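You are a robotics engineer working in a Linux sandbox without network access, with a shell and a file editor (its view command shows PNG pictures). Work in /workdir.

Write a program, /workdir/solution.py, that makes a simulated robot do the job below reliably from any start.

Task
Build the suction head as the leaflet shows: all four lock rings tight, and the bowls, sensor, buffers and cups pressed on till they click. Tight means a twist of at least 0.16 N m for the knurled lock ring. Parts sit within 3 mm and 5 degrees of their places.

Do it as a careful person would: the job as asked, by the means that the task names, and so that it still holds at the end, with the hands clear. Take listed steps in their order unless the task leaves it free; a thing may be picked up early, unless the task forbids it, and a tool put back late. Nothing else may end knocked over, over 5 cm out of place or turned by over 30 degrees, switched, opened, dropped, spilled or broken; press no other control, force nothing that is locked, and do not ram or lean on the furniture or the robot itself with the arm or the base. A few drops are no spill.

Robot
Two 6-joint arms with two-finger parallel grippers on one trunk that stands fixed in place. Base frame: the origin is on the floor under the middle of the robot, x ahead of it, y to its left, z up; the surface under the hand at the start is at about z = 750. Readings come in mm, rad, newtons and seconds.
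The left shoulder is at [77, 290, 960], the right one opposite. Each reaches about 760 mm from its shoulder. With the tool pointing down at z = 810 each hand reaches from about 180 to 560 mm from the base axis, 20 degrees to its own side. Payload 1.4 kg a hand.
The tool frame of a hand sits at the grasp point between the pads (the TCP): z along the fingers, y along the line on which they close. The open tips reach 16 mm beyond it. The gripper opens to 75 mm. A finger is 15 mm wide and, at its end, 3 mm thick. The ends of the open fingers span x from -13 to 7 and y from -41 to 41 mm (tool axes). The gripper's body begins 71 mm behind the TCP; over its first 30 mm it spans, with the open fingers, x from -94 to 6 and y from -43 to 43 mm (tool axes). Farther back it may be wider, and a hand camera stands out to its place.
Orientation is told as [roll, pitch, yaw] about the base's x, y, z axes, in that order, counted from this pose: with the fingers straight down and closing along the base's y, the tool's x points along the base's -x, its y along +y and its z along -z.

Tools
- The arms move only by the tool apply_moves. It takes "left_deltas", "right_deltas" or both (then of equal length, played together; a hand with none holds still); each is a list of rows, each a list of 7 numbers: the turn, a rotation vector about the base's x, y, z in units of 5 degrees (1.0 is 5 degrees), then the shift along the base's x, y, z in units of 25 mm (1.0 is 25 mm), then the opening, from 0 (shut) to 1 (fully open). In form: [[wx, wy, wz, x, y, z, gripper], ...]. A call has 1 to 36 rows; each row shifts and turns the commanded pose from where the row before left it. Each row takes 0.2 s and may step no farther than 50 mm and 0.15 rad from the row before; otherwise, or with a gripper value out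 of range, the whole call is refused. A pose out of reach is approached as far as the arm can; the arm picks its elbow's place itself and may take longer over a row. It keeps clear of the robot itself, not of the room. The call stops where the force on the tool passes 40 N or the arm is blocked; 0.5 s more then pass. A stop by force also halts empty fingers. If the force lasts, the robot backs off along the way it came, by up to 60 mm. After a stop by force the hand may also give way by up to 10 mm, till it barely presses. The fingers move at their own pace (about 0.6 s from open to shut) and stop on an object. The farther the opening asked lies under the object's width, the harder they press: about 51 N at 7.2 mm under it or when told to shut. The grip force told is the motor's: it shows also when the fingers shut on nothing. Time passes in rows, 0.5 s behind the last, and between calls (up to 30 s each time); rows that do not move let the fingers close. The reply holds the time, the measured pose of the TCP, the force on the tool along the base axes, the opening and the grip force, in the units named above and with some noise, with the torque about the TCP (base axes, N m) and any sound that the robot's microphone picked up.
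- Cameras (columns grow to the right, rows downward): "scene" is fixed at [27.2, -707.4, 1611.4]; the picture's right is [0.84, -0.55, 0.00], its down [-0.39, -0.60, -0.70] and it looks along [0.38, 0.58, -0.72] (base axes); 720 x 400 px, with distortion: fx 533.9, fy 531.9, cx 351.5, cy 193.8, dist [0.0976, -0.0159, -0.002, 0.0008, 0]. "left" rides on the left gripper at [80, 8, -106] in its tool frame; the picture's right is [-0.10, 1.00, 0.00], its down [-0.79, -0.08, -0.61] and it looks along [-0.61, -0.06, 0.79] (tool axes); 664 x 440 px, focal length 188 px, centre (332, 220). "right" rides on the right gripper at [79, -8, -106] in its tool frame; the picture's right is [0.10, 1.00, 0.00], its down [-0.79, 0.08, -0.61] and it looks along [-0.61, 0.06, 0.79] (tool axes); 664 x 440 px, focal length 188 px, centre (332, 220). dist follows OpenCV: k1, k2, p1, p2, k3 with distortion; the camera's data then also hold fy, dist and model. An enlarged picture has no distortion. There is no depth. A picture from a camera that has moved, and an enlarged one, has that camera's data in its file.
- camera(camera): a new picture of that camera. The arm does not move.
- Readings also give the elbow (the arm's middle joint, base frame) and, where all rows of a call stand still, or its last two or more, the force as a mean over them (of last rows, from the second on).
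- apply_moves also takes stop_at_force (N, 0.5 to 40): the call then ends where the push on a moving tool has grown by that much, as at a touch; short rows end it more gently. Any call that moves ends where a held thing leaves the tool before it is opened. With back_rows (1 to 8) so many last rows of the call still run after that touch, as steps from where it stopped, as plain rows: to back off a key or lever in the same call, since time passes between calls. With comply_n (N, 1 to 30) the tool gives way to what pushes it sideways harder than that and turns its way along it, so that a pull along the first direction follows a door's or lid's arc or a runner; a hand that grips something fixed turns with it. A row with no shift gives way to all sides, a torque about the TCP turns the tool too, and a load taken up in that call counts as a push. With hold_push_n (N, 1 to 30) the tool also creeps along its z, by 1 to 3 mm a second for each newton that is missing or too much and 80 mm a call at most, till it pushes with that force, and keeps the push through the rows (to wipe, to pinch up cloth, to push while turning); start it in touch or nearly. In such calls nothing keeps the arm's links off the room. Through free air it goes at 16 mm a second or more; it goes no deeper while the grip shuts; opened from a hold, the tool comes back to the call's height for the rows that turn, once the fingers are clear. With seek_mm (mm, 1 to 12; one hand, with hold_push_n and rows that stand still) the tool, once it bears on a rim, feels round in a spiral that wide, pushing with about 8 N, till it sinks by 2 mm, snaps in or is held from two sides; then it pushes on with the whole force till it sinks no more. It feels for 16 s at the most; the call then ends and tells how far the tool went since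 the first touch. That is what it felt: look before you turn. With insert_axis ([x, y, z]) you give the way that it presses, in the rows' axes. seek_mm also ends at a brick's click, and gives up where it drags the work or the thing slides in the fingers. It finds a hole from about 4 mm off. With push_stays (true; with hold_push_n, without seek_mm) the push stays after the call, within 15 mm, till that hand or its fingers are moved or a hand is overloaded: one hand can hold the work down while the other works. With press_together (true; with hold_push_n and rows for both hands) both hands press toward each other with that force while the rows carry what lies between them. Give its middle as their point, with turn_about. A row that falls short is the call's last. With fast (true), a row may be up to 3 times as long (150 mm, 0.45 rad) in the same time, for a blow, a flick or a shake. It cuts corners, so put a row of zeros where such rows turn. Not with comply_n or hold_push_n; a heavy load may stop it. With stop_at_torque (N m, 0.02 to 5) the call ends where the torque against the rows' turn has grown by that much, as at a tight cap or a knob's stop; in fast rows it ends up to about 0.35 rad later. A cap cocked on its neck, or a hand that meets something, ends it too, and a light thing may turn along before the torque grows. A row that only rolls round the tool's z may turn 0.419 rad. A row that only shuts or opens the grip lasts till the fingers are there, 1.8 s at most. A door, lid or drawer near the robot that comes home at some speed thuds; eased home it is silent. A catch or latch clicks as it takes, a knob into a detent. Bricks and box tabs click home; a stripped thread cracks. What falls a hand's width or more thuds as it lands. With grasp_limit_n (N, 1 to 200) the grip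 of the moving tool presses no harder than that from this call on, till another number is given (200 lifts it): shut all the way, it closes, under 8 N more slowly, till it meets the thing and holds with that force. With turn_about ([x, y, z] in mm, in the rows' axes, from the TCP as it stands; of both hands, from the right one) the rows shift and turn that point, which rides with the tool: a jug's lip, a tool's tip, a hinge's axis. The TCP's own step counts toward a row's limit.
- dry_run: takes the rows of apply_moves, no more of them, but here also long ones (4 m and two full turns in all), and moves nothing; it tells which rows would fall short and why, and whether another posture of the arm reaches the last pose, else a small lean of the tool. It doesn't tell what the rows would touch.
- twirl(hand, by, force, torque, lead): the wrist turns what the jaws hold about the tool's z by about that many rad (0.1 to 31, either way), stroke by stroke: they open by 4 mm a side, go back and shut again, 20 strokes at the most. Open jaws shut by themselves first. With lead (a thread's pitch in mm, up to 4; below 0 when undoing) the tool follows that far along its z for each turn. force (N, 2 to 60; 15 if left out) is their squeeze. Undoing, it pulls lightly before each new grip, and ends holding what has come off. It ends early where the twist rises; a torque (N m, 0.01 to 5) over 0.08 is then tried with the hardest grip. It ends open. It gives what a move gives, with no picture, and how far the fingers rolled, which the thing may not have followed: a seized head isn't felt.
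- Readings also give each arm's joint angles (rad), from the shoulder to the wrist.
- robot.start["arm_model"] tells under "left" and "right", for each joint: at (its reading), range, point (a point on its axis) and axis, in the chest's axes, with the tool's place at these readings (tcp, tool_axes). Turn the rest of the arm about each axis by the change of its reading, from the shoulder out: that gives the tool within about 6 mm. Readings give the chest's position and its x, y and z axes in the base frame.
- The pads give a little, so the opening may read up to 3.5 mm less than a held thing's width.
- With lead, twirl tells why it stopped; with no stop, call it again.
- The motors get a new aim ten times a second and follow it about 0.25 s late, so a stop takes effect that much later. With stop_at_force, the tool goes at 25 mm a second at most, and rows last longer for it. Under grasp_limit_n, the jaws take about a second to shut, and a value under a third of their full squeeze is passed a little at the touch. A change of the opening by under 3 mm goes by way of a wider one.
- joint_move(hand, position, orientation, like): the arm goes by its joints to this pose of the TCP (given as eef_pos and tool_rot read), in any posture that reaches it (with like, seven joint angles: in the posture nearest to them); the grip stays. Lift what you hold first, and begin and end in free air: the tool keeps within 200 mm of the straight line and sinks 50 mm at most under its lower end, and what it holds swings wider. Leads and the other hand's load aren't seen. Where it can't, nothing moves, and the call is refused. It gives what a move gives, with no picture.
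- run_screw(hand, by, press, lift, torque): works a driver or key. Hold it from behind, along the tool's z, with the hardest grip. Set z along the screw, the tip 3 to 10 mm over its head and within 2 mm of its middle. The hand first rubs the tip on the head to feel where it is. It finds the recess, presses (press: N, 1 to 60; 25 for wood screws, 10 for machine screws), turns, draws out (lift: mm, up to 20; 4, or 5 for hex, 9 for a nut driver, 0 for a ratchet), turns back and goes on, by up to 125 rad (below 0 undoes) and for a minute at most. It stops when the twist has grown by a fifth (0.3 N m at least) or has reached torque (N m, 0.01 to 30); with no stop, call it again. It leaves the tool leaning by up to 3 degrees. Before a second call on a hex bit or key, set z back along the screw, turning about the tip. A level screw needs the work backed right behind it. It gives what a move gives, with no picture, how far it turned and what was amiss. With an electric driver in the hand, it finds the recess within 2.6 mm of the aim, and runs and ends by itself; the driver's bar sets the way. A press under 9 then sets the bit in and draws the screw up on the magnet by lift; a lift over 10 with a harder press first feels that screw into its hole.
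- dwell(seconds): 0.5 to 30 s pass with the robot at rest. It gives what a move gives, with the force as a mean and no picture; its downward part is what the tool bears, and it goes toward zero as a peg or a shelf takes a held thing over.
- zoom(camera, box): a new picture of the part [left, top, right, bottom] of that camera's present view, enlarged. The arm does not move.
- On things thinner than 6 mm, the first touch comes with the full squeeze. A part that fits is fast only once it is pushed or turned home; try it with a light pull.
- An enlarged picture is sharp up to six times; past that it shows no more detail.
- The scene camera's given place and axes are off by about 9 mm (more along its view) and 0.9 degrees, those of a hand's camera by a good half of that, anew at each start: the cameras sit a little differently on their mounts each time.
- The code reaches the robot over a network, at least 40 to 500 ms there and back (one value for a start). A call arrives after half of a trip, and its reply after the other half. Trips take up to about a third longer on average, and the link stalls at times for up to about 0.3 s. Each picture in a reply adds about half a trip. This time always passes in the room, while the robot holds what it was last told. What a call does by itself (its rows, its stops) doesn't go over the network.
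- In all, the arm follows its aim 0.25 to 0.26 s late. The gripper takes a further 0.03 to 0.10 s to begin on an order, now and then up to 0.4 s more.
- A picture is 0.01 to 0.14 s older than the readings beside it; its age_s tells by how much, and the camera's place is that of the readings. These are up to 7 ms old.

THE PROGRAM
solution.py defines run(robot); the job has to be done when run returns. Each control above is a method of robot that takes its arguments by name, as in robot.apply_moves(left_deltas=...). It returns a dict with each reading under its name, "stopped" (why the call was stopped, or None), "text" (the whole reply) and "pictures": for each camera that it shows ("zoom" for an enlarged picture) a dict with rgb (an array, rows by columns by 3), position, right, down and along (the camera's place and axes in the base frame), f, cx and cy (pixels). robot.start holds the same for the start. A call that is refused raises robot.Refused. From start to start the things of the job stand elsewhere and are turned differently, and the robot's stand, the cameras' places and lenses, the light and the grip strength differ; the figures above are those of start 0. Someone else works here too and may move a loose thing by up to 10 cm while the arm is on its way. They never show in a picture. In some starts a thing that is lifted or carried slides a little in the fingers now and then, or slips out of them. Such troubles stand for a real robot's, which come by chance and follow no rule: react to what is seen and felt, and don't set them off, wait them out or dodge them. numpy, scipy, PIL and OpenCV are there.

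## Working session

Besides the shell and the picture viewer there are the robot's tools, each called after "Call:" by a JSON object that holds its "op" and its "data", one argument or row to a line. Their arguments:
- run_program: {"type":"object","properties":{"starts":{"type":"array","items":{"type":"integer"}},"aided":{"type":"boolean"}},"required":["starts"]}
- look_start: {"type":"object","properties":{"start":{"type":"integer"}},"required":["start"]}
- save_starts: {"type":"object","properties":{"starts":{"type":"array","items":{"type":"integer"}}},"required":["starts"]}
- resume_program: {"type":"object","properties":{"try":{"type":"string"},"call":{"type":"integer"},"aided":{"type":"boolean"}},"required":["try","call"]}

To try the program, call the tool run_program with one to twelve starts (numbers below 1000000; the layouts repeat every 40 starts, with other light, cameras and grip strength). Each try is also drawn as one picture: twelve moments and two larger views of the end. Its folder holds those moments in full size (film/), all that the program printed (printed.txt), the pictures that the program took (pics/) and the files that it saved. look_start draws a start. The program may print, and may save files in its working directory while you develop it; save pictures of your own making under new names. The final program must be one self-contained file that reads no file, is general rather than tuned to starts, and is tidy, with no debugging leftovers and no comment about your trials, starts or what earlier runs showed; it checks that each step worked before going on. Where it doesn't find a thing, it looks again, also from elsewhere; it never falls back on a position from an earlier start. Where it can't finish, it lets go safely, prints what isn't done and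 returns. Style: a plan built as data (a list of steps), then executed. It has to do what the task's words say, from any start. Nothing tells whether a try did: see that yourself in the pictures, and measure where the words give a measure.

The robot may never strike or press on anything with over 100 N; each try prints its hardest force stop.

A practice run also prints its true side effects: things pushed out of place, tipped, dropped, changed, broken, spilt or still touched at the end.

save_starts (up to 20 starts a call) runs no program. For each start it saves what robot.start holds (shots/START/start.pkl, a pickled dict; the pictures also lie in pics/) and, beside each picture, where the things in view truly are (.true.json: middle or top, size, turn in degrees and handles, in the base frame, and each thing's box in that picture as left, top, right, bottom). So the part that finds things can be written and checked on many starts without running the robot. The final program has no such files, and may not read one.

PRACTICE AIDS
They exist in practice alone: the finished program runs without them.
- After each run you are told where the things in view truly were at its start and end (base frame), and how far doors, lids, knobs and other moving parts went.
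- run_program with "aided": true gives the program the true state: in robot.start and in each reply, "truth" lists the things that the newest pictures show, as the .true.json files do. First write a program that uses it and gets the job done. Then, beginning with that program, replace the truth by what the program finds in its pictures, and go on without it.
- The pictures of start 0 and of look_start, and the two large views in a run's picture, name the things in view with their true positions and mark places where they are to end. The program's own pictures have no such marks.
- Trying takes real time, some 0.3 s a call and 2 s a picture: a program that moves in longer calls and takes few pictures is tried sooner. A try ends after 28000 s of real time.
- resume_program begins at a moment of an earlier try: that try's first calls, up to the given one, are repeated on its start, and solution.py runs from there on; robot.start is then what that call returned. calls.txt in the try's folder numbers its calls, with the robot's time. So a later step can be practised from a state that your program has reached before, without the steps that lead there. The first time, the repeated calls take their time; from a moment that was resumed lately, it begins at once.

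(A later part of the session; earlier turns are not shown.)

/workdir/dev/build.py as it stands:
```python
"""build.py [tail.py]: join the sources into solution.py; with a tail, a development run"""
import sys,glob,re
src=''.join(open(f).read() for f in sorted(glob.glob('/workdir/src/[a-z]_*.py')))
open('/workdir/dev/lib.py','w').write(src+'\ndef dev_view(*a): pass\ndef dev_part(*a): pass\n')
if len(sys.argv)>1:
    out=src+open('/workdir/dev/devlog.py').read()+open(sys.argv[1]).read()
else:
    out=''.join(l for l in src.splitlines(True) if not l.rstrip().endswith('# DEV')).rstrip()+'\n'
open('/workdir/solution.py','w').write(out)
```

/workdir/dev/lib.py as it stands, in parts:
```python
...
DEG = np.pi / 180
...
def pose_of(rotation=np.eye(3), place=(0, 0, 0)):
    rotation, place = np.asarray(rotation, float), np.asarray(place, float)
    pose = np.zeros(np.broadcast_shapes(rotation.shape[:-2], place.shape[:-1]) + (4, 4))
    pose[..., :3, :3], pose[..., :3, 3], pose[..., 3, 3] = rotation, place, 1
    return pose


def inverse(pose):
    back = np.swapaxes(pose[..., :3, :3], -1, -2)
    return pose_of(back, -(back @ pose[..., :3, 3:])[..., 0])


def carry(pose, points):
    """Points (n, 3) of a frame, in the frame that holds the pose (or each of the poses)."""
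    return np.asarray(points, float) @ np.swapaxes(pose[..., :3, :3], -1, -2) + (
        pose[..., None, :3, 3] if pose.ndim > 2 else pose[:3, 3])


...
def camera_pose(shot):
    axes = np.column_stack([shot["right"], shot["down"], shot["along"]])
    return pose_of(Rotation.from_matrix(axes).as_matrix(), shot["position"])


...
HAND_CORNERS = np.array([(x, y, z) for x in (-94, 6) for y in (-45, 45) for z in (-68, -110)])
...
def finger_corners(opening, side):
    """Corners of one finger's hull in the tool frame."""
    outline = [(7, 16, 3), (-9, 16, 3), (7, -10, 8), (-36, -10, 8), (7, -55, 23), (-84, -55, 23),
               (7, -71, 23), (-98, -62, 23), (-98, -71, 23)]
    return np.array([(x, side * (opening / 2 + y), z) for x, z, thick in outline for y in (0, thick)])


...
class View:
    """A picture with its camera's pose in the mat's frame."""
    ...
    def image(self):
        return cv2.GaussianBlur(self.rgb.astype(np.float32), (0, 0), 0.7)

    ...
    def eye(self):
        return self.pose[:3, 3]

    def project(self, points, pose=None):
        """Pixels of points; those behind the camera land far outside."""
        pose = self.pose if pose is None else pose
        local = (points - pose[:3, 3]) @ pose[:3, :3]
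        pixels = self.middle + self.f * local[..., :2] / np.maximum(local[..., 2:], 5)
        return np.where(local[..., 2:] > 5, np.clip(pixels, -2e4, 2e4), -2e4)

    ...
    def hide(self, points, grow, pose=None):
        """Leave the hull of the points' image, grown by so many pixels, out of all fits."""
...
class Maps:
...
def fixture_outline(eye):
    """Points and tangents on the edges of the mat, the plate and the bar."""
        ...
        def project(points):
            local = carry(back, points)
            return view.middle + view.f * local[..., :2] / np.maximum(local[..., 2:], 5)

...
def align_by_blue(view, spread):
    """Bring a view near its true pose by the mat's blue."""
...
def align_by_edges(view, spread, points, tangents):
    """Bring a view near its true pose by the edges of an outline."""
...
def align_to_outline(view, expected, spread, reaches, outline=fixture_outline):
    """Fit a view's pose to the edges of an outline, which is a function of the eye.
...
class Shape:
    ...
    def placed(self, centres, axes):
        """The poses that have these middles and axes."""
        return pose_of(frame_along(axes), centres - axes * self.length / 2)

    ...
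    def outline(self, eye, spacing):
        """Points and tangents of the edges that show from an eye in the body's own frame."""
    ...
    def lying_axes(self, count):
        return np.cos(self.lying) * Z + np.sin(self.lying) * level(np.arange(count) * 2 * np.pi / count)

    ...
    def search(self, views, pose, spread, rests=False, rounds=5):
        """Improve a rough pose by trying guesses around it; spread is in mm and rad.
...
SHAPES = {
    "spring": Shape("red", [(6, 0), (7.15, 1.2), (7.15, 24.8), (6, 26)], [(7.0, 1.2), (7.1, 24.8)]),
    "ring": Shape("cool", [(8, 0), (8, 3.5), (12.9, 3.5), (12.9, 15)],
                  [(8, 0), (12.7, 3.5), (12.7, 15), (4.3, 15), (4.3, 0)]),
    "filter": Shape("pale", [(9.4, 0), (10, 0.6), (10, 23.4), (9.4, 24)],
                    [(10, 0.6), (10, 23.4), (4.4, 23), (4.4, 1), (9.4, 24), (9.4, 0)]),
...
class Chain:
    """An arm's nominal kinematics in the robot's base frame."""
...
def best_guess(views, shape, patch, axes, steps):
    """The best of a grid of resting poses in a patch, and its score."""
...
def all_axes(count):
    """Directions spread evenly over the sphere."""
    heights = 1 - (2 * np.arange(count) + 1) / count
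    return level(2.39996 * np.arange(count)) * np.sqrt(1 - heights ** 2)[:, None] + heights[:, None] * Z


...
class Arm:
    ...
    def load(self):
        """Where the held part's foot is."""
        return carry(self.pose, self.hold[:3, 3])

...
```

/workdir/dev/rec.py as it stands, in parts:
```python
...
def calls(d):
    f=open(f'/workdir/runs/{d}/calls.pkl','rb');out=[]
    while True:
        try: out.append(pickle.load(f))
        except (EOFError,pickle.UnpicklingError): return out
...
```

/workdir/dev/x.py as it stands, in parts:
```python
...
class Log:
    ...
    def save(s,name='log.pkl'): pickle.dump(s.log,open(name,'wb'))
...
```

```bash
cd /workdir/dev && cat devlog.py full.py; echo ----; cat replay.py | head -60; echo ----; cat gf.py txt.py | head -40; grep -n "# DEV" ../src/*.py | cut -c1-200; nproc
```

```text
import pickle, sys, time, traceback
class Recorder:
    """logs every call to calls.pkl (a stream of pickles; pictures as png)"""
    def __init__(s, robot):
        s.r, s.start, s.Refused, s.n = robot, robot.start, robot.Refused, 0
        s.file = open('calls.pkl', 'wb'); s.put('start', {}, robot.start)
    def put(s, name, args, reply):
        reply = dict(reply)
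        reply['pictures'] = {c: dict(p, rgb=cv2.imencode('.png', p['rgb'], [cv2.IMWRITE_PNG_COMPRESSION, 1])[1]) for c, p in reply.get('pictures', {}).items()}
        pickle.dump((name, args, reply), s.file); s.file.flush()
    def __getattr__(s, name):
        def call(**args):
            reply = getattr(s.r, name)(**args); s.n += 1; s.put(name, args, reply); return reply
        return call
np.set_printoptions(precision=2, suppress=True, linewidth=200)
def run(robot):
    global REC
    out = sys.stdout; sys.stdout = open('dev.txt', 'w', buffering=1); t = time.time(); REC = Recorder(robot); end = None
    try: end = main(REC)
    except Exception:
        traceback.print_exc(file=sys.stdout); end = traceback.format_exc()[-300:]
    sys.stdout = out
    print('wall %.0f cpu %.0f' % (time.time() - t, time.process_time()), end or '')

import os
DEV = dict(views=[], k=0)
def dev_view(arm, view):
    view.n = REC.n
    DEV['views'].append(dict(n=REC.n, tag='wide' if view.f < 200 else 'zoom', hand=arm.hand, pose=view.pose, located=view.located, tool=arm.pose, mount=arm.calibration.mount, width=arm.width, reading=arm.reading, sides=arm.sides))
    pickle.dump(DEV['views'], open('views.pkl', 'wb'))
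    if hasattr(view, 'share') and (not view.located or view.share < 0.6 or view.chi > 30): print('    view', REC.n, view.located, 'f %.0f share %.2f chi %.0f' % (view.f, view.share, view.chi), view.step * [1, 1, 1, 57, 57, 57])
def dev_part(views, shape, pose, tag):
    os.makedirs('fits', exist_ok=True); kind = [k for k in SHAPES if SHAPES[k] is shape][0]
    for v in views:
        im = np.clip(255 * (v.rgb / 255.) ** 0.7 * (1 - 0.25 * (v.hidden[..., None] > 0)), 0, 255).astype(np.uint8)
        p = np.r_[carry(pose, shape.outline(carry(inverse(pose), v.eye), 1.5)[0])]
        for pts, col in ((p, (0, 255, 0)), (fixture_outline(v.eye)[0], (255, 0, 255))):
            for u in v.project(pts):
                if abs(u).max() < 2000: cv2.circle(im, tuple(np.round(u * 8).astype(int).tolist()), 8, col, -1, cv2.LINE_AA, 3)
        cv2.putText(im, '%d %s' % (v.n, tag), (5, 18), 0, 0.6, (255, 255, 0), 2)
        cv2.imwrite('fits/%04d_%s_%s.jpg' % (v.n, tag, kind), im[..., ::-1], [cv2.IMWRITE_JPEG_QUALITY, 85])
    pickle.dump((tag, kind, [v.n for v in views], pose), open('fits.pkl', 'ab'))
class _P(pickle.Pickler):
    def persistent_id(s, o): return 'robot' if isinstance(o, Recorder) else None
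class _U(pickle.Unpickler):
    def persistent_load(s, i): return REC
    def find_class(s, m, n): return globals()[n] if n in ('Bench', 'Arm', 'Chain', 'Calibration', 'Part', 'Solid', 'Stop') else super().find_class(m, n)
def checkpoint(state, name):
    import copyreg, types
    mod = sys.modules.setdefault(Bench.__module__, types.ModuleType(Bench.__module__))
    for k, v in list(globals().items()):
        if isinstance(v, type): setattr(mod, k, v)
    _P(open('ck_%s.pkl' % name, 'wb')).dump((REC.n, state)); print('CHECKPOINT', name, REC.n)
def restore(run, name):
    REC.n, state = _U(open('/workdir/runs/%s/ck_%s.pkl' % (run, name), 'rb')).load(); return state
def say(tag, r, hand):
    import re
    extra = [l for l in r['text'].splitlines() if not re.match(r'(t|\w+ joints allow[^:]*|left_\w[\w ]*|right_\w[\w ]*|chest \w+):', l)]
    print('  ', tag, REC.n, 't %.1f' % r['t'], 'F', np.array(r[hand + '_force']), 'M', np.array(r[hand + '_ft_torque']), 'w', r[hand + '_gripper_width'], r['stopped'] or '', ' | '.join(extra))

RESUME = None
SKIP = ()
LIMIT = 12
def main(robot):
    if RESUME:
        bench, first = restore(*RESUME)
        for arm in bench.arms: arm.take(robot.start) if arm.hand + '_eef_pos' in robot.start else 0
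    else:
        bench, first = Bench(robot), 0
    end = 'done'
    for k in range(first, len(PLAN)):
        if k in SKIP: continue
        checkpoint((bench, k), str(k)); print('STEP', k, PLAN[k], 't', bench.working.reply['t'])
        if not carry_out(robot, bench, PLAN[k]):
            end = 'FAILED at %d %s' % (k, PLAN[k]); break
    finish(robot, bench)
    import resource
    return end + ', troubles %d, not in %d, slid %d, MB %d' % (*(open('dev.txt').read().count(w) for w in ('TROUBLE', 'NOT IN', 'SLID')), resource.getrusage(0).ru_maxrss / 1000)
----
from rec import *
import sys
def replay(d,verbose=False):
    C=calls(d);st=dict(C[0][2]);st['pictures']={c:shot(C[0][2],c) for c in st['pictures']}
    class R: start=st
    mat=find_mat(st['pictures'].values());A={h:Arm(R,h,mat) for h in('left','right')};V=views(d)
    for v in V:
        v.share=v.chi=v.doubt=0;v.step=np.zeros(6);v.searched=False
        v.located=A[v.hand].calibration.locate(v,v.reading,v.sides);v.levels={}
        v.mount=A[v.hand].calibration.mount;v.tool=A[v.hand].calibration.tool(v.reading,v.sides)
        if verbose: print(v.n,v.hand,v.tag,v.located,'S'*v.searched,'%.2f chi %.0f doubt %.1f'%(v.share,v.chi,v.doubt),v.step*[1,1,1,57,57,57])
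    return V,A
if __name__=='__main__':
    for d in sys.argv[2:]:
        V,A=replay(d,sys.argv[1]=='v')
        for tag in('wide','tile','plate'):
            W=[v for v in V if v.tag==tag]
            print(d,tag,'loc %d/%d'%(sum(v.located for v in W),len(W)),'searched',sum(v.searched for v in W),'share',np.percentile([v.share for v in W],[0,10,50]),'chi',np.percentile([v.chi for v in W],[50,90,100]),'step',np.percentile([np.linalg.norm(v.step[:3]) for v in W],[50,90,100]))
        old=pickle.load(open(f'/workdir/runs/{d}/views.pkl','rb'))
        for o,v in zip(old,V): o.update(pose=v.pose,located=v.located,mount=v.mount,tool=v.tool)
        pickle.dump(old,open(f'/workdir/runs/{d}/views.pkl','wb'))
----
from rec import *
import sys,re
C=calls(sys.argv[1])
for n,(name,a,r) in enumerate(C):
    if int(sys.argv[2])<=n<=int(sys.argv[3]) and 't' in r:
        h='left' if 'left_deltas' in a or a.get('hand')=='left' else 'right'
        extra=[l for l in r['text'].splitlines() if not re.match(r'(t|\w+ joints allow[^:]*|left_\w[\w ]*|right_\w[\w ]*|chest \w+):', l)]
        print(n,name[:5],len(a.get(h+'_deltas',[])),r['t'],np.array(r[h+'_eef_pos']),'rot',np.array(r[h+'_tool_rot']),'F',np.array(r[h+'_force']),'w',r[h+'_gripper_width'],'g',r[h+'_grasp_force'],' | '.join(extra)[:90])
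"""txt.py run first last: what the replies say beyond the readings"""
from rec import *
import sys,re
C=calls(sys.argv[1])
for n,(name,a,r) in enumerate(C):
    if int(sys.argv[2])<=n<=int(sys.argv[3]) and 't' in r:
        h='left' if 'left_deltas' in a or a.get('hand')=='left' else 'right'
        extra=[l for l in r['text'].splitlines() if not re.match(r'(t|\w+ joints allow[^:]*|left_\w[\w ]*|right_\w[\w ]*|chest \w+):', l)]
        print(n,name[:5],len(a.get(h+'_deltas',[])),{k:v for k,v in a.items() if k in('hold_push_n','seek_mm','stop_at_torque')},r['t'],np.array(r[h+'_eef_pos']),np.array(r[h+'_force']),np.array(r[h+'_ft_torque']),r[h+'_gripper_width'],' | '.join(extra))
../src/c_xshape.py:145:        print('  slipped %.2f' % (scores + unlikely)[best], tips[best[0]], slides[best[1]], 'SLID' * int(unlikely[best] > 0.1))  # DEV
../src/d_chain.py:172:        print('fingers', share, step_between(expected, view.pose) * [1, 1, 1, 57, 57, 57])  # DEV
../src/d_chain.py:205:        if loosen.any(): print('    LOOSE', round(best[0], 2), round(share, 2), step * [1, 1, 1, 57, 57, 57])  # DEV
../src/d_chain.py:206:        view.share, view.chi, view.doubt, view.step, view.searched = share, surprise, doubt * view.f, step, searching  # DEV
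../src/e_search.py:109:        print('  patches', len(patches), [(*p[:2].astype(int).tolist(), round(float(b), 2)) for (p, _), b in zip(patches, busy)] if tilt else '')  # DEV
../src/e_search.py:121:            print('  guess', part.kind, part.middle, part.pose[:3, 2], round(score, 2), len(seen)) if score > 0.3 and tilt else 0  # DEV
../src/f_arm.py:160:                print('  SHORT', REC.n)  # DEV
../src/f_arm.py:216:            print('  land', miss)  # DEV
../src/f_arm.py:259:        before = self.pose  # DEV
../src/f_arm.py:261:        print('  pushed', force, self.load - PLATE_Z * Z, step_between(before, self.pose)[3:] * 57, self.snapped, self.reply[self.hand + '_force'], self.reply[self.hand + '_ft_torq
../src/f_arm.py:263:        print('  eased', self.load - PLATE_Z * Z, self.reply[self.hand + '_force'])  # DEV
../src/g_bench.py:51:        dev_view(arm, view)  # DEV
../src/g_bench.py:124:        for part in found: print('  found', part.kind, part.middle, part.axis, part.plain)  # DEV
../src/g_bench.py:161:        print('  confirm', part.kind, round(score, 2), pose[:3, 3], 'moved', pose[:3, 3] - part.pose[:3, 3])  # DEV
../src/g_bench.py:162:        dev_part([view], shape, pose, 'confirm')  # DEV
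../src/g_bench.py:184:        print('  inspect', part.kind, round(score, 2), round(better, 2), leaning[:3, 2])  # DEV
../src/g_bench.py:189:        dev_part(views, shape, pose, 'inspect')  # DEV
../src/g_bench.py:205:        print('  height', part.kind, round(scores[best], 2), pose[:3, 3] - PLATE_Z * Z)  # DEV
../src/g_bench.py:206:        dev_part([view], shape, pose, 'height')  # DEV
../src/i_hands.py:17:        print('pick', part.kind, part.middle, part.axis, arm.hand, 'tilt %.0f cost %.1f' % (np.degrees(np.arctan2(-move.hold[0, 2], -move.hold[2, 2])), move.cost), 'direct' if mov
../src/i_hands.py:40:        print('  at part', miss)  # DEV
../src/i_hands.py:69:            print('  slant', straight, round(inward))  # DEV
../src/i_hands.py:71:    if inward > 40: print('  slant none')  # DEV
../src/i_hands.py:92:    print('  hold', round(part.score([view]), 2), 'w %.1f' % arm.width, np.linalg.inv(frame) @ np.r_[part.pose[:3, 3] - expected[:3, 3], np.cross(expected[:3, 2], part.axis)] * [1
../src/i_hands.py:93:    dev_part([view], shape, part.pose, 'hold')  # DEV
../src/i_hands.py:116:        print('  over', miss, (arm.pose @ arm.hold)[:2, 2] * 57)  # DEV
../src/i_hands.py:127:        print('  lower', arm.load - PLATE_Z * Z, arm.reply[arm.hand + '_force'], arm.snapped)  # DEV
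../src/i_hands.py:196:    print('  stroke', brisk, reached * 7.5, 'w', arm.width, carry(arm.pose, PADS[0]) - carry(tools[reached], PADS[0]), arm.reply[arm.hand + '_force'], arm.reply[arm.hand + '_ft_t
../src/i_hands.py:208:        print('  cinch %.2f' % twist, arm.reply[arm.hand + '_force'])  # DEV
../src/j_plan.py:80:        print('  NOT IN', offset)  # DEV
../src/j_plan.py:154:    print('sweep', arm.hand, len(tools) * 7.5, np.degrees(np.arccos(min(1, -tools[0, 2, 2]))))  # DEV
../src/j_plan.py:226:            if isinstance(mishap, ValueError): traceback.print_exc(file=sys.stdout)  # DEV
../src/j_plan.py:227:            print('TROUBLE', REC.n)  # DEV
../src/j_plan.py:230:            DEV['troubles'] = DEV.get('troubles', 0) + 1  # DEV
../src/j_plan.py:231:            if DEV['troubles'] > LIMIT: return False  # DEV
2
```

```bash
cd /workdir/dev && cat > cup35.py <<'E'
import json,glob,re,os,sys,pickle
import numpy as np
from PIL import Image
from lib import *
run='/workdir/runs/030_start35/pics/'
def shot(n):
    j=json.load(open(run+n+'.json')); j['rgb']=np.array(Image.open(run+n+'.png').convert('RGB')); return j
mat=pose_of(place=[495,-145,762])
views=[]
for w,z in (('1126_right','1127_zoom'),('1129_right','1130_zoom')) if len(sys.argv)<2 else [tuple(a.split(',')) for a in sys.argv[1:]]:
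    s=shot(w); v=View(s,inverse(mat)@camera_pose(s)); mount=camera_pose(dict(position=[79,-8,-106],right=[.10,1,0],down=[-.79,.08,-.61],along=[-.61,.06,.79]))
    for side in (-1,1): v.hide(finger_corners(54,side),3,mount)
    v.hide(HAND_CORNERS,3,mount)
    e=v.pose; sp=np.diag([10,10,10,.05,.05,.05])**2
    align_by_blue(v,sp); align_by_edges(v,sp/6,*fixture_outline(v.eye)); print(align_to_outline(v,e,sp,[7,4.5,3,2.5])[1], v.eye.round())
    s=shot(z); u=View(s,v.pose); u.bare=u.hidden.copy(); views.append(u)
shape=SHAPES['cup']; mid=np.array([60,-287,15.])
pose,score=shape.search(views,shape.placed(mid,Z),(5.0,0),True); print('up',score)
bands=[*np.array_split(all_axes(240),8),*np.array_split(shape.lying_axes(48),2)]
rough=sorted((best_guess(views,shape,mid,b,9) for b in bands),key=lambda g:-g[1])
best=None
for g,sc in rough[:4]:
    p,s=shape.search(views,g,(1.8,7*DEG),True,6); q,t=shape.search(views,p,(1.5,5*DEG),False,6)
    print(round(sc,2),round(s,2),carry(p,shape.middle).round(1),p[:3,2].round(2),'free',round(t,2),carry(q,shape.middle).round(1),q[:3,2].round(2))
    best=q if best is None else best
out=[]
for v in views:
    im=v.rgb.copy() if hasattr(v,'rgb') else v.image.astype(np.uint8)
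    im=np.ascontiguousarray(np.clip(im.astype(float)*1.8,0,255).astype(np.uint8))
    for p in v.project(carry(best,shape.outline(carry(inverse(best),v.eye),1.0)[0])): cv2.circle(im,(int(p[0]),int(p[1])),1,(255,0,0),-1)
    out.append(im)
Image.fromarray(np.hstack(out)).save('/workdir/tmp/a.png')
E
python build.py; python cup35.py
```

```text
0.5976331360946746 [ -33. -344.  154.]
0.9375 [  14. -199.  159.]
up 0.20254955349121787
0.44 0.55 [  60.3 -290.4   15.5] [ 0.95 -0.21  0.23] free 0.55 [  60.  -290.8   15.9] [ 0.94 -0.21  0.26]
0.38 0.55 [  60.1 -290.7   15.4] [ 0.95 -0.19  0.24] free 0.55 [  60.1 -290.8   15.4] [ 0.95 -0.19  0.24]
0.29 0.5 [  52.9 -287.9   14.8] [ 0.94 -0.21  0.27] free 0.5 [  53.  -287.8   14.5] [ 0.94 -0.21  0.27]
0.26 0.49 [  53.  -288.2   14.8] [ 0.94 -0.21  0.26] free 0.5 [  52.9 -288.1   14.4] [ 0.95 -0.19  0.25]
```

```bash
cd /workdir/dev && cat > miss.py <<'E'
import glob,re,sys,numpy as np
n=0;first=0;seqs=[]
for f in sorted(sum((glob.glob(f'/workdir/runs/{r}_*/dev.txt') for r in sys.argv[1:]),[])):
    cur=None
    for l in open(f):
        if l.startswith('pick'): cur=[f.split('/')[-2],l.strip()[:100],[]]; seqs.append(cur)
        m=re.match(r'  at part \[(.*)\]',l)
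        if m and cur: cur[2].append(np.array(m.group(1).split(),float))
seqs=[s for s in seqs if s[2]]
print(len(seqs),np.bincount([len(s[2]) for s in seqs]))
A=np.array([s[2][0] for s in seqs]); print('first',A.mean(0).round(2),A.std(0).round(2))
P=np.array([np.r_[a,b] for s in seqs for a,b in zip(s[2],s[2][1:])])
for k in range(3):
    big=np.abs(P[:,k])>[3,2.3,3][k]; print(k,big.sum(),'next/prev',np.round(np.percentile(P[big,3+k]/P[big,k],[10,25,50,75,90]),2))
for s in seqs:
    if len(s[2])>2: print(s[0],s[1],*[a.round(1) for a in s[2]])
E
python miss.py 023 024 025 027 | cut -c1-210; cat rec.py | head -30; cat > bend.py <<'E'
from rec import *
import glob,sys
rows=[]
for d in sorted(glob.glob('/workdir/runs/027_*')):
    C=calls(d.split('/')[-1]); st=C[0][2]
    for name,a,r in C[1:]:
        h='left' if 'left_deltas' in a else 'right' if 'right_deltas' in a else None
        if h and r[h+'_grasp_force']<3: rows.append((r[h+'_joint angles'][3]-Chain(st,h).straight if 0 else r[h+'_joint angles'][3],np.linalg.norm(r[h+'_force'])))
print('straight',Chain(st,'left').straight)
R=np.array(rows)
for lo in np.arange(.45,1.3,.07):
    m=(R[:,0]>=lo)&(R[:,0]<lo+.07)
    if m.any(): print(round(lo,2),m.sum(),np.percentile(R[m,1],[50,90,100]).round(0))
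E
python bend.py
```

```text
961 [  0 894  56  11]
first [-0.37  0.05  0.01] [1.32 1.16 0.8 ]
0 38 next/prev [-0.13  0.1   0.4   0.71  0.93]
1 45 next/prev [-0.08  0.16  0.37  0.69  1.02]
2 3 next/prev [-0.33 -0.26 -0.15  0.33  0.61]
023_start0 pick ring [ 10.99 157.04   7.5 ] [0. 0. 1.] left tilt 40 cost 2.6 direct [-0.6  3.7 -0. ] [-0.4  3.6  2. ] [-0.7  0.1  1.4]
023_start0 pick ring [-93.2  417.03  -4.93] [0. 0. 1.] left tilt 10 cost 1.5 [   0.    0.    1. -132.  111.     [ 1.5  5.2 -2.8] [-0.4  4.3 -1.5] [0.  6.7 0.8]
023_start0 pick ring [-91.1  415.89  -5.09] [0. 0. 1.] left tilt 30 cost 3.4 direct [ 0.3  6.3 -0.2] [ 0.3  4.  -0.3] [-2.   3.9  0. ]
023_start0 pick ring [-91.78 422.72  -4.99] [0. 0. 1.] left tilt 30 cost 2.6 direct [2.7 2.6 0.6] [ 0.8  4.5 -0.2] [0.8 1.6 0.9]
023_start18 pick ring [-153.77  422.47   -4.65] [0. 0. 1.] right tilt 40 cost 2.5 direct [-4.   0.3  0. ] [-6.1  1.2 -1. ] [-0.5 -0.1 -0.8]
023_start19 pick sensor [-150.87  291.6    30.  ] [0. 0. 1.] right tilt 30 cost 0.4 direct [-0.8  2.3  0.1] [-0.4  3.2  0. ] [-4.3  1.  -1.7]
023_start7 pick spring [-65.27 452.9    0.66] [0. 0. 1.] left tilt 50 cost 3.5 [   0.    0.    1. -132.  185.   [-4.4  1.1  1.3] [-3.8  0.6 -3.3] [ 0.2 -1.3  0.5]
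025_start2 pick ring [-24.89 275.68   7.5 ] [0. 0. 1.] right tilt 30 cost 1.8 direct [-3.4  0.3 -5.4] [-5.9 -1.2 -4.4] [-3.3 -1.8  1.6]
025_start47 pick spring [-65.67 452.86   0.87] [0. 0. 1.] left tilt 50 cost 3.4 [   0.    0.    1. -132.  185.   [ 3.8 -1.6  1.1] [ 4.  -2.   0.7] [-2.1  1.4 -0.9]
027_start0 pick spring [-111.26  354.26   13.  ] [0. 0. 1.] right tilt 40 cost 3.4 direct [1.3 2.3 0.4] [4.1 0.9 0.4] [-2.4  0.   1.5]
027_start59 pick spring [-114.75  231.74   13.  ] [0. 0. 1.] right tilt 20 cost 2.6 direct [-1.   2.4 -0.1] [-3.7  0.6 -1. ] [-3.3 -0.7  2.2]
"""reading recorded runs"""
from lib import *
import pickle
from x import tile
np.set_printoptions(precision=2,suppress=True,linewidth=200)
def calls(d):
    f=open(f'/workdir/runs/{d}/calls.pkl','rb');out=[]
    while True:
        try: out.append(pickle.load(f))
        except (EOFError,pickle.UnpicklingError): return out
def shot(reply,cam=None):
    p=dict(reply['pictures'][cam] if cam else list(reply['pictures'].values())[0]);p['rgb']=cv2.imdecode(p['rgb'],cv2.IMREAD_UNCHANGED);return p
def fitlog(d):
    f=open(f'/workdir/runs/{d}/fits.pkl','rb');out=[]
    while True:
        try: out.append(pickle.load(f))
        except EOFError: return out
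def views(d,tag=None,only=None):
    C=calls(d);out=[]
    import os
    base=restore(d,'1')[0].arms[0].calibration.base if os.path.exists(f'/workdir/runs/{d}/ck_1.pkl') else None
    for r in pickle.load(open(f'/workdir/runs/{d}/views.pkl','rb')):
        if only is not None and r['n'] not in only: continue
        if tag and not any(t in r['tag'] for t in ([tag] if isinstance(tag,str) else tag)): continue
        v=View(shot(C[r['n']][2]),r['pose']);v.__dict__.update({k:x for k,x in r.items() if k!='pose'});v.truth=C[r['n']][2].get('truth')
        for side in (-1,1): v.hide(finger_corners(v.width,side),3,v.mount)
        v.hide(HAND_CORNERS,3,v.mount)
        if base is not None: v.hide_box(ROBOT_DECK+[[-4],[4]],base)
        v.bare=v.hidden.copy()
        out.append(v)
straight 0.24002018889790921
0.45 11 [ 8. 10. 11.]
0.52 14 [ 7. 13. 14.]
0.59 28 [ 7. 14. 16.]
0.66 103 [ 9. 12. 17.]
0.73 293 [ 8. 13. 16.]
0.8 209 [ 4. 10. 15.]
0.87 162 [ 4.  9. 15.]
0.94 163 [ 4.  9. 12.]
1.01 131 [ 3.  8. 13.]
1.08 173 [ 3.  7. 12.]
1.15 170 [ 3.  5. 10.]
1.22 148 [ 3.  5. 11.]
1.29 166 [3. 6. 9.]
```

```bash
cd /workdir; wc -l src/*.py; md5sum solution.py final_028.py; ls runs | tail -30
```

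```text
   100 src/a_head.py
    49 src/b_model.py
   398 src/c_view.py
   205 src/c_xshape.py
   214 src/d_chain.py
    78 src/e_room.py
   148 src/e_search.py
   320 src/f_arm.py
   207 src/g_bench.py
   131 src/h_grasp.py
   214 src/i_hands.py
   252 src/j_plan.py
  2316 total
7dfc51054a873582dcd618c92ef516f8  solution.py
7dfc51054a873582dcd618c92ef516f8  final_028.py
027_start48
027_start52
027_start54
027_start56
027_start57
027_start59
028_start87
028_start90
028_start93
029_start20
029_start21
029_start22
029_start23
029_start24
029_start25
029_start26
029_start27
029_start28
029_start29
030_start30
030_start31
030_start32
030_start33
030_start34
030_start35
030_start36
030_start37
030_start38
030_start39
031_start34
```

```bash
cd /workdir; cat src/a_head.py src/b_model.py src/d_chain.py
```

```text
"""Build the suction head as the leaflet shows.

All places are kept in the mat's frame: the origin lies on the mat under the
middle of the base plate, x points toward the leaflet, y to the left, z up.
Lengths are in mm, angles in rad.  Poses are 4 x 4 matrices.
"""
from dataclasses import dataclass
from functools import cache

import cv2
import numpy as np
from scipy.linalg import block_diag
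from scipy.spatial.transform import Rotation

cv2.setNumThreads(1)

X, Y, Z = np.eye(3)
DEG = np.pi / 180
TOOL_DOWN = np.diag([-1.0, 1.0, -1.0])


class Trouble(Exception):
    """A step did not work and has to be tried anew.  Around a place, things may have moved;
    the weight is how many of the step's tries this uses up."""

    def __init__(self, reason, place=None, weight=1):
        super().__init__(reason)
        self.place, self.weight = place, weight


# ---------------------------------------------------------------- geometry

def turn(vector):
    return Rotation.from_rotvec(np.reshape(vector, (-1, 3))).as_matrix().reshape(np.shape(vector) + (3,))


def turn_vector(matrix):
    return Rotation.from_matrix(matrix).as_rotvec()


def unit(v):
    return v / np.maximum(np.linalg.norm(v, axis=-1, keepdims=True), 1e-9)


def angle_between(a, b):
    return np.arccos(np.clip(np.sum(a * b, axis=-1), -1, 1))


def pose_of(rotation=np.eye(3), place=(0, 0, 0)):
    rotation, place = np.asarray(rotation, float), np.asarray(place, float)
    pose = np.zeros(np.broadcast_shapes(rotation.shape[:-2], place.shape[:-1]) + (4, 4))
    pose[..., :3, :3], pose[..., :3, 3], pose[..., 3, 3] = rotation, place, 1
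    return pose


def inverse(pose):
    back = np.swapaxes(pose[..., :3, :3], -1, -2)
    return pose_of(back, -(back @ pose[..., :3, 3:])[..., 0])


def carry(pose, points):
    """Points (n, 3) of a frame, in the frame that holds the pose (or each of the poses)."""
    return np.asarray(points, float) @ np.swapaxes(pose[..., :3, :3], -1, -2) + (
        pose[..., None, :3, 3] if pose.ndim > 2 else pose[:3, 3])


def shifted(pose, shift):
    return pose_of(pose[..., :3, :3], pose[..., :3, 3] + shift)


def nudged(pose, step):
    """The pose shifted by step[:3] and turned about its own origin by step[3:]."""
    return pose_of(turn(step[3:]) @ pose[:3, :3], pose[:3, 3] + step[:3])


def step_between(start, end):
    return np.r_[end[:3, 3] - start[:3, 3], turn_vector(end[:3, :3] @ start[:3, :3].T)]


def frame_along(axis):
    """A rotation whose z is the axis."""
    return frame_toward(axis, np.where(np.abs(axis[..., :1]) < 0.8, X, Y))


def frame_toward(axis, toward):
    """A rotation whose z is the axis and whose x leans to the given side."""
    side = unit(np.cross(axis, toward))
    return np.stack([np.cross(side, axis), side, np.broadcast_to(axis, side.shape)], -1)


def level(azimuth):
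    """Level unit vectors at these azimuths."""
    return np.stack([np.cos(azimuth), np.sin(azimuth), np.zeros(np.shape(azimuth))], -1)


def camera_pose(shot):
    axes = np.column_stack([shot["right"], shot["down"], shot["along"]])
    return pose_of(Rotation.from_matrix(axes).as_matrix(), shot["position"])


# ---------------------------------------------------------------- the kit

MAT_HEIGHT = 762.0
TABLE_Z = -12.0
TABLE_FRONT = -246.0
PLATE_Z = 32.0
MAT = np.array([[-200.0, -400.0, TABLE_Z], [90.0, 400.0, 0.0]])
PLATE = np.array([[-60.0, -120.0, PLATE_Z - 18], [60.0, 120.0, PLATE_Z]])
BAR = np.array([[-163.0, -76.0, 0.0], [-131.0, 76.0, 14.6]])
STEMS = [(38.0, 95.0), (38.0, -95.0), (-38.0, 95.0), (-38.0, -95.0)]
STEM_HEIGHT = 56.0
SEATS = [(30.0, 31.0), (30.0, -31.0)]
SENSOR_HOLE = (-34.0, 0.0)
BUFFER_HOLES = [(-34.0, 46.0), (-34.0, -46.0)]
PINS = [(5.5, 363.5), (5.5, 307), (5.5, 251), (5.5, 195), (-147, 280), (-147, 220),
        (-75.5, -200), (-75.5, -276), (-75.5, -352), (14.5, -352)]
LABEL = np.array([[-202.0, 239.0, TABLE_Z], [-186.0, 392.0, 0.0]])
AREA = np.array([[-252.0, -480.0], [156.0, 528.0]])
PATCH = 24.0
SURE = 0.47
PITCH = 1.25
SNUG, TIGHT = 0.2, 0.3  # twists in N m
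WRIST_FRICTION = 0.13
COUNTS = {"spring": 4, "ring": 4, "filter": 2, "bowl": 2, "sensor": 1, "buffer": 2, "cup": 4}
ROBOT_DECK = np.array([[-85.0, -430.0, 790.0], [162.0, 430.0, 858.0]])
SHOULDERS = [(60.0, 300.0, 850.0), (60.0, -300.0, 850.0)]
HAND_CORNERS = np.array([(x, y, z) for x in (-94, 6) for y in (-45, 45) for z in (-68, -110)])


def ground_height(points):
    """The height of the table, the mat, the bar or the plate under each point."""
    x, y = points[..., 0], points[..., 1]
    height = np.full(x.shape, TABLE_Z)
    for low, high in (MAT, BAR, PLATE):
        height[(x > low[0]) & (x < high[0]) & (y > low[1]) & (y < high[1])] = high[2]
    return height


def on_open_mat(point, margin=16):
    return not ground_height(point + margin * level(np.arange(8) * np.pi / 4)).any()


def finger_corners(opening, side):
    """Corners of one finger's hull in the tool frame."""
    outline = [(7, 16, 3), (-9, 16, 3), (7, -10, 8), (-36, -10, 8), (7, -55, 23), (-84, -55, 23),
               (7, -71, 23), (-98, -62, 23), (-98, -71, 23)]
    return np.array([(x, side * (opening / 2 + y), z) for x, z, thick in outline for y in (0, thick)])


# ---------------------------------------------------------------- where an arm is

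class Chain:
    """An arm's nominal kinematics in the robot's base frame."""

    JOINTS = [0, 1, 3, 4, 5, 6]
    SQUARE = np.array([0, 0, 1, 1, 1, 0]) * np.pi / 2

    def __init__(self, start, hand):
        model = start["arm_model"][hand]
        chest = np.round(start["chest position"], 0)
        self.limits = np.array(model["range"])[self.JOINTS]
        self.zero = np.array(model["at"])[self.JOINTS]
        self.points = np.array(model["point"])[self.JOINTS] + chest
        self.axes = unit(np.array(model["axis"])[self.JOINTS])
        axes = Rotation.from_matrix(np.array(model["tool_axes"]).T).as_matrix()
        self.tool = pose_of(axes, np.array(model["tcp"]) + chest)
        tool, self.points, axes = self.forward(self.SQUARE)
        self.points[:, 1] = self.points[0, 1]
        self.zero, self.axes = self.SQUARE, np.round(axes)
        self.tool = pose_of(TOOL_DOWN, [tool[0, 3], self.points[0, 1], tool[2, 3]])
        upper, fore = np.diff(self.points[1:4], axis=0)
        self.straight = self.SQUARE[2] - angle_between(unit(upper), unit(fore))

    def forward(self, joints):
        """The tool's pose, and a point on each joint's axis with that axis."""
        joints = np.asarray(joints)
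        link = pose_of(place=np.zeros(joints.shape[:-1] + (3,)))
        turns = turn((joints - self.zero)[..., None] * self.axes)
        moves = pose_of(turns, self.points - (turns @ self.points[:, :, None])[..., 0])
        points, axes = [], []
        for index in range(6):
            points.append(link[..., :3, :3] @ self.points[index] + link[..., :3, 3])
            axes.append(link[..., :3, :3] @ self.axes[index])
            link = link @ moves[..., index, :, :]
        return link @ self.tool, np.stack(points, -2), np.stack(axes, -2)

    def solve(self, poses):
        """Joint angles for tool poses, elbow up; NaN where the arm is too short."""
        foot = self.points[0]
        wrist = np.array([self.points[5, 0], foot[1], self.points[4, 2]])
        _, shoulder, elbow, knuckle = (self.points[:4, 0] - foot[0]) + 1j * self.points[:4, 2]
        rotation = poses[..., :3, :3] @ TOOL_DOWN
        centre = poses[..., :3, 3] - rotation @ (self.tool[:3, 3] - wrist)
        out = centre - foot
        swing = np.arctan2(out[..., 1], out[..., 0])
        rest = turn(-swing[..., None] * Z) @ rotation
        pitch = np.arctan2(rest[..., 0, 2], rest[..., 2, 2])
        lean = -np.arcsin(np.clip(rest[..., 1, 2], -1, 1))
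        roll = np.arctan2(rest[..., 1, 0], rest[..., 1, 1])
        drop = wrist[0] - foot[0] + 1j * wrist[2] - knuckle
        span = (np.hypot(out[..., 0], out[..., 1]) + 1j * centre[..., 2]
                - drop * np.exp(-1j * pitch) - shoulder)
        upper, fore = elbow - shoulder, knuckle - elbow
        cosine = (abs(span) ** 2 - abs(upper) ** 2 - abs(fore) ** 2) / (2 * abs(upper * fore))
        bend = np.arccos(np.where(np.abs(cosine) < 1, cosine, np.nan)) + np.angle(fore / upper)
        lift = -np.angle(span / (upper + fore * np.exp(-1j * np.nan_to_num(bend))))
        signs = self.axes.sum(1)
        return self.SQUARE + signs * np.stack([swing, lift, bend, pitch - lift - bend, lean, roll], -1)

    def torques(self, tool, points, axes):
        """The arm's weight on each joint in N m, roughly."""
        centres = np.array([points[0], (points[1] + points[2]) / 2, (points[2] + points[3]) / 2,
                            points[4], points[5], carry(tool, [-10, 0, -105])])
        newtons = np.array([0, 12.8, 9.8, 4.4, 3.9, 7.4])
        moments = np.cumsum((centres * newtons[:, None])[::-1], 0)[::-1]
        levers = moments - np.cumsum(newtons[::-1])[::-1, None] * points
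        return (axes * np.cross(levers, -Z)).sum(1) / 1000


class Calibration:
    """Where an arm's tool and camera truly are for its readings, learnt from pictures.

    A Kalman filter holds the foot's pose in the mat's frame, each joint's offset,
    sag under weight and play, the camera's pose on its mount, and a rest that
    is only good near the posture of the last picture.
    """

    FOOT, OFFSET, SAG, PLAY, MOUNT, REST = (slice(6 * n, 6 * n + 6) for n in range(6))
    UNMODELLED = np.diag([0.6] * 3 + [0.002] * 3) ** 2
    WOBBLE = np.diag([0.25] * 3 + [0.001] * 3) ** 2
    DOUBT = np.diag([2.5] * 3 + [0.008] * 3) ** 2

    def __init__(self, chain, mount, base):
        self.chain, self.nominal_mount, self.nominal_base = chain, mount, base
        self.state = np.zeros(36)
        self.state[self.SAG] = [0, 0.0008, 0.001, 0.008, 0.018, 0.02]
        self.state[self.PLAY] = [-0.0028, -0.0008, -0.0003, -0.0004, -0.001, -0.001]
        self.spread = np.diag([25, 25, 10, 0.015, 0.015, 0.04,
                               0.01, 0.02, 0.03, 0.05, 0.04, 0.04,
                               1e-5, 0.001, 0.002, 0.004, 0.007, 0.01,
                               0.0012, 0.0007, 0.0005, 0.0005, 0.0007, 0.0007,
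                               4, 3, 5, 0.007, 0.007, 0.007, 0, 0, 0, 0, 0, 0]) ** 2
        self.anchor = np.full(6, 10.0)

    @property
    def base(self):
        """The robot's base frame in the mat's frame, as this arm's foot has it."""
        foot = pose_of(place=self.chain.points[0])
        return nudged(self.nominal_base @ foot, self.state[self.FOOT]) @ inverse(foot)

    @property
    def stand(self):
        """The frame of the robot's stand: in the midst of the arm's reach, the tool is where it is read."""
        middle, heading = self.chain.points[0] * [0, 0.8, 0] + [380, 0, 950], frame_toward(Z, self.base[:3, 0])
        joints = self.chain.solve(pose_of(TOOL_DOWN, middle))
        return pose_of(heading, self.tool(joints, 0)[:3, 3] - heading @ middle)

    @property
    def mount(self):
        return nudged(self.nominal_mount, self.state[self.MOUNT])

    def errors(self, joints, sides):
        torques = self.chain.torques(*self.chain.forward(joints))
        return self.state[self.OFFSET] + self.state[self.SAG] * torques + self.state[self.PLAY] * sides

    def fade(self, joints):
        return np.exp(-np.linalg.norm(joints - self.anchor) / 1.0)

    def tool(self, joints, sides):
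        """The tool's true pose for joint readings; sides tells where each joint came from."""
        pose = self.base @ self.chain.forward(joints + self.errors(joints, sides))[0]
        return nudged(pose, self.state[self.REST] * self.fade(joints))

    def joints(self, pose, sides=0):
        """The joint readings at which the tool truly has this pose."""
        rest = self.state[self.REST] * np.nan_to_num(self.fade(self.rough_joints(pose)))
        true = self.chain.solve(inverse(self.base) @ nudged(pose, -rest))
        if np.isnan(true).any():
            raise Trouble("a place is out of reach")
        return true - self.errors(true - self.state[self.OFFSET], sides)

    def rough_tool(self, joints):
        return self.base @ self.chain.forward(joints + self.state[self.OFFSET])[0]

    def rough_joints(self, poses):
        return self.chain.solve(inverse(self.base) @ poses) - self.state[self.OFFSET]

    def camera(self, joints, sides):
        """Move the filter to a posture.  Gives the camera's expected pose and how it depends on the state."""
        keep = np.r_[np.ones(30), np.full(6, self.fade(joints))]
        self.state, self.spread, self.anchor = self.state * keep, self.spread * np.outer(keep, keep), joints
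        self.spread[self.REST, self.REST] += (1 - keep[-1] ** 2) * self.UNMODELLED
        base, tool = self.base, self.tool(joints, sides)
        torques = self.chain.torques(*self.chain.forward(joints))
        _, points, axes = self.chain.forward(joints + self.errors(joints, sides))
        points, axes = carry(base, points), axes @ base[:3, :3].T
        pose = tool @ self.mount
        by_joint = np.r_[np.cross(axes, pose[:3, 3] - points).T, axes.T]
        by_foot, by_rest = np.eye(6), np.eye(6)
        by_foot[:3, 3:] = np.cross(np.eye(3), pose[:3, 3] - points[0]).T
        by_rest[:3, 3:] = np.cross(np.eye(3), pose[:3, 3] - tool[:3, 3]).T
        by_mount = np.kron(np.eye(2), tool[:3, :3])
        return pose, np.c_[by_foot, by_joint, by_joint * torques, by_joint * sides, by_mount, by_rest]

    def learn(self, slopes, noise, step, information):
        """Take in a fit that moved a quantity by step; slopes ties it to the state."""
        total = slopes @ self.spread @ slopes.T + noise
        shared = self.spread @ slopes.T
        gained = np.linalg.solve(np.eye(len(step)) + information @ total, information)
        self.state = self.state + shared @ np.linalg.solve(total, step)
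        self.spread = self.spread - shared @ gained @ shared.T
        self.spread = (self.spread + self.spread.T) / 2 + np.diag(np.diag(self.spread)) * 1e-5

    def find_fingers(self, view, opening):
        """Learn the camera's place on the hand from a view of the fingers, and tell if they were found."""
        expected, outline = self.mount, finger_outline(opening)
        spread, noise = self.spread[self.MOUNT, self.MOUNT], np.diag([0.4, 0.3, 0.5] + [0.003] * 3) ** 2
        view.pose = expected
        align_by_edges(view, spread + noise, *outline)
        information, share = align_to_outline(view, expected, spread + noise, [7, 5, 3, 3], lambda eye: outline)
        print('fingers', share, step_between(expected, view.pose) * [1, 1, 1, 57, 57, 57])  # DEV
        if share > 0.6:
            self.learn(np.eye(36)[self.MOUNT], noise, step_between(expected, view.pose), information)
        return share > 0.6

    def locate(self, view, joints, sides):
        """Set a view's pose by the fixture's edges in it, learn from it, and tell if they were found."""
        expected, slopes = self.camera(joints, sides)
        spread = slopes @ self.spread @ slopes.T + self.WOBBLE
        across = np.c_[np.eye(3) / 200, np.cross(np.eye(3), expected[:3, 2]).T]
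        doubt = np.sqrt(np.linalg.eigvalsh(across @ spread @ across.T)[-1])
        view.pose = expected
        if doubt > 0.05:
            align_by_blue(view, spread)
        elif view.shows(view.project(fixture_outline(view.eye)[0])).sum() < 25:
            return False
        begin, best = view.pose, (0, expected)
        for searching in (False, True):
            view.pose = begin
            if searching:
                align_by_edges(view, self.DOUBT + spread * min(1, (0.02 / doubt) ** 2), *fixture_outline(view.eye))
            reaches = [reach for reach in (10, 7) if reach < 2.5 * doubt * view.f and not searching]
            share = align_to_outline(view, expected, spread + self.DOUBT, reaches + [4.5, 3, 2.5])[1]
            best = max(best, (share - 0.05 * searching, view.pose), key=lambda pair: pair[0])
            if share > 0.8:
                break
        for loosen in (0 * self.DOUBT, self.DOUBT):
            view.pose, total = best[1], spread + slopes[:, self.REST] @ loosen @ slopes[:, self.REST].T
            information, share = align_to_outline(view, expected, total, [2.5, 2])
            step = step_between(expected, view.pose)
            surprise = step @ np.linalg.solve(total, step)
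            if best[0] < 0.7 or (share > best[0] - 0.12 and surprise < 60):
                break
        if loosen.any(): print('    LOOSE', round(best[0], 2), round(share, 2), step * [1, 1, 1, 57, 57, 57])  # DEV
        view.share, view.chi, view.doubt, view.step, view.searched = share, surprise, doubt * view.f, step, searching  # DEV
        if share < 0.55 or surprise > 200 * share ** 3:
            view.pose = expected
            return False
        self.spread[self.REST, self.REST] += loosen
        self.learn(slopes, self.WOBBLE, step, information)
        return True
```

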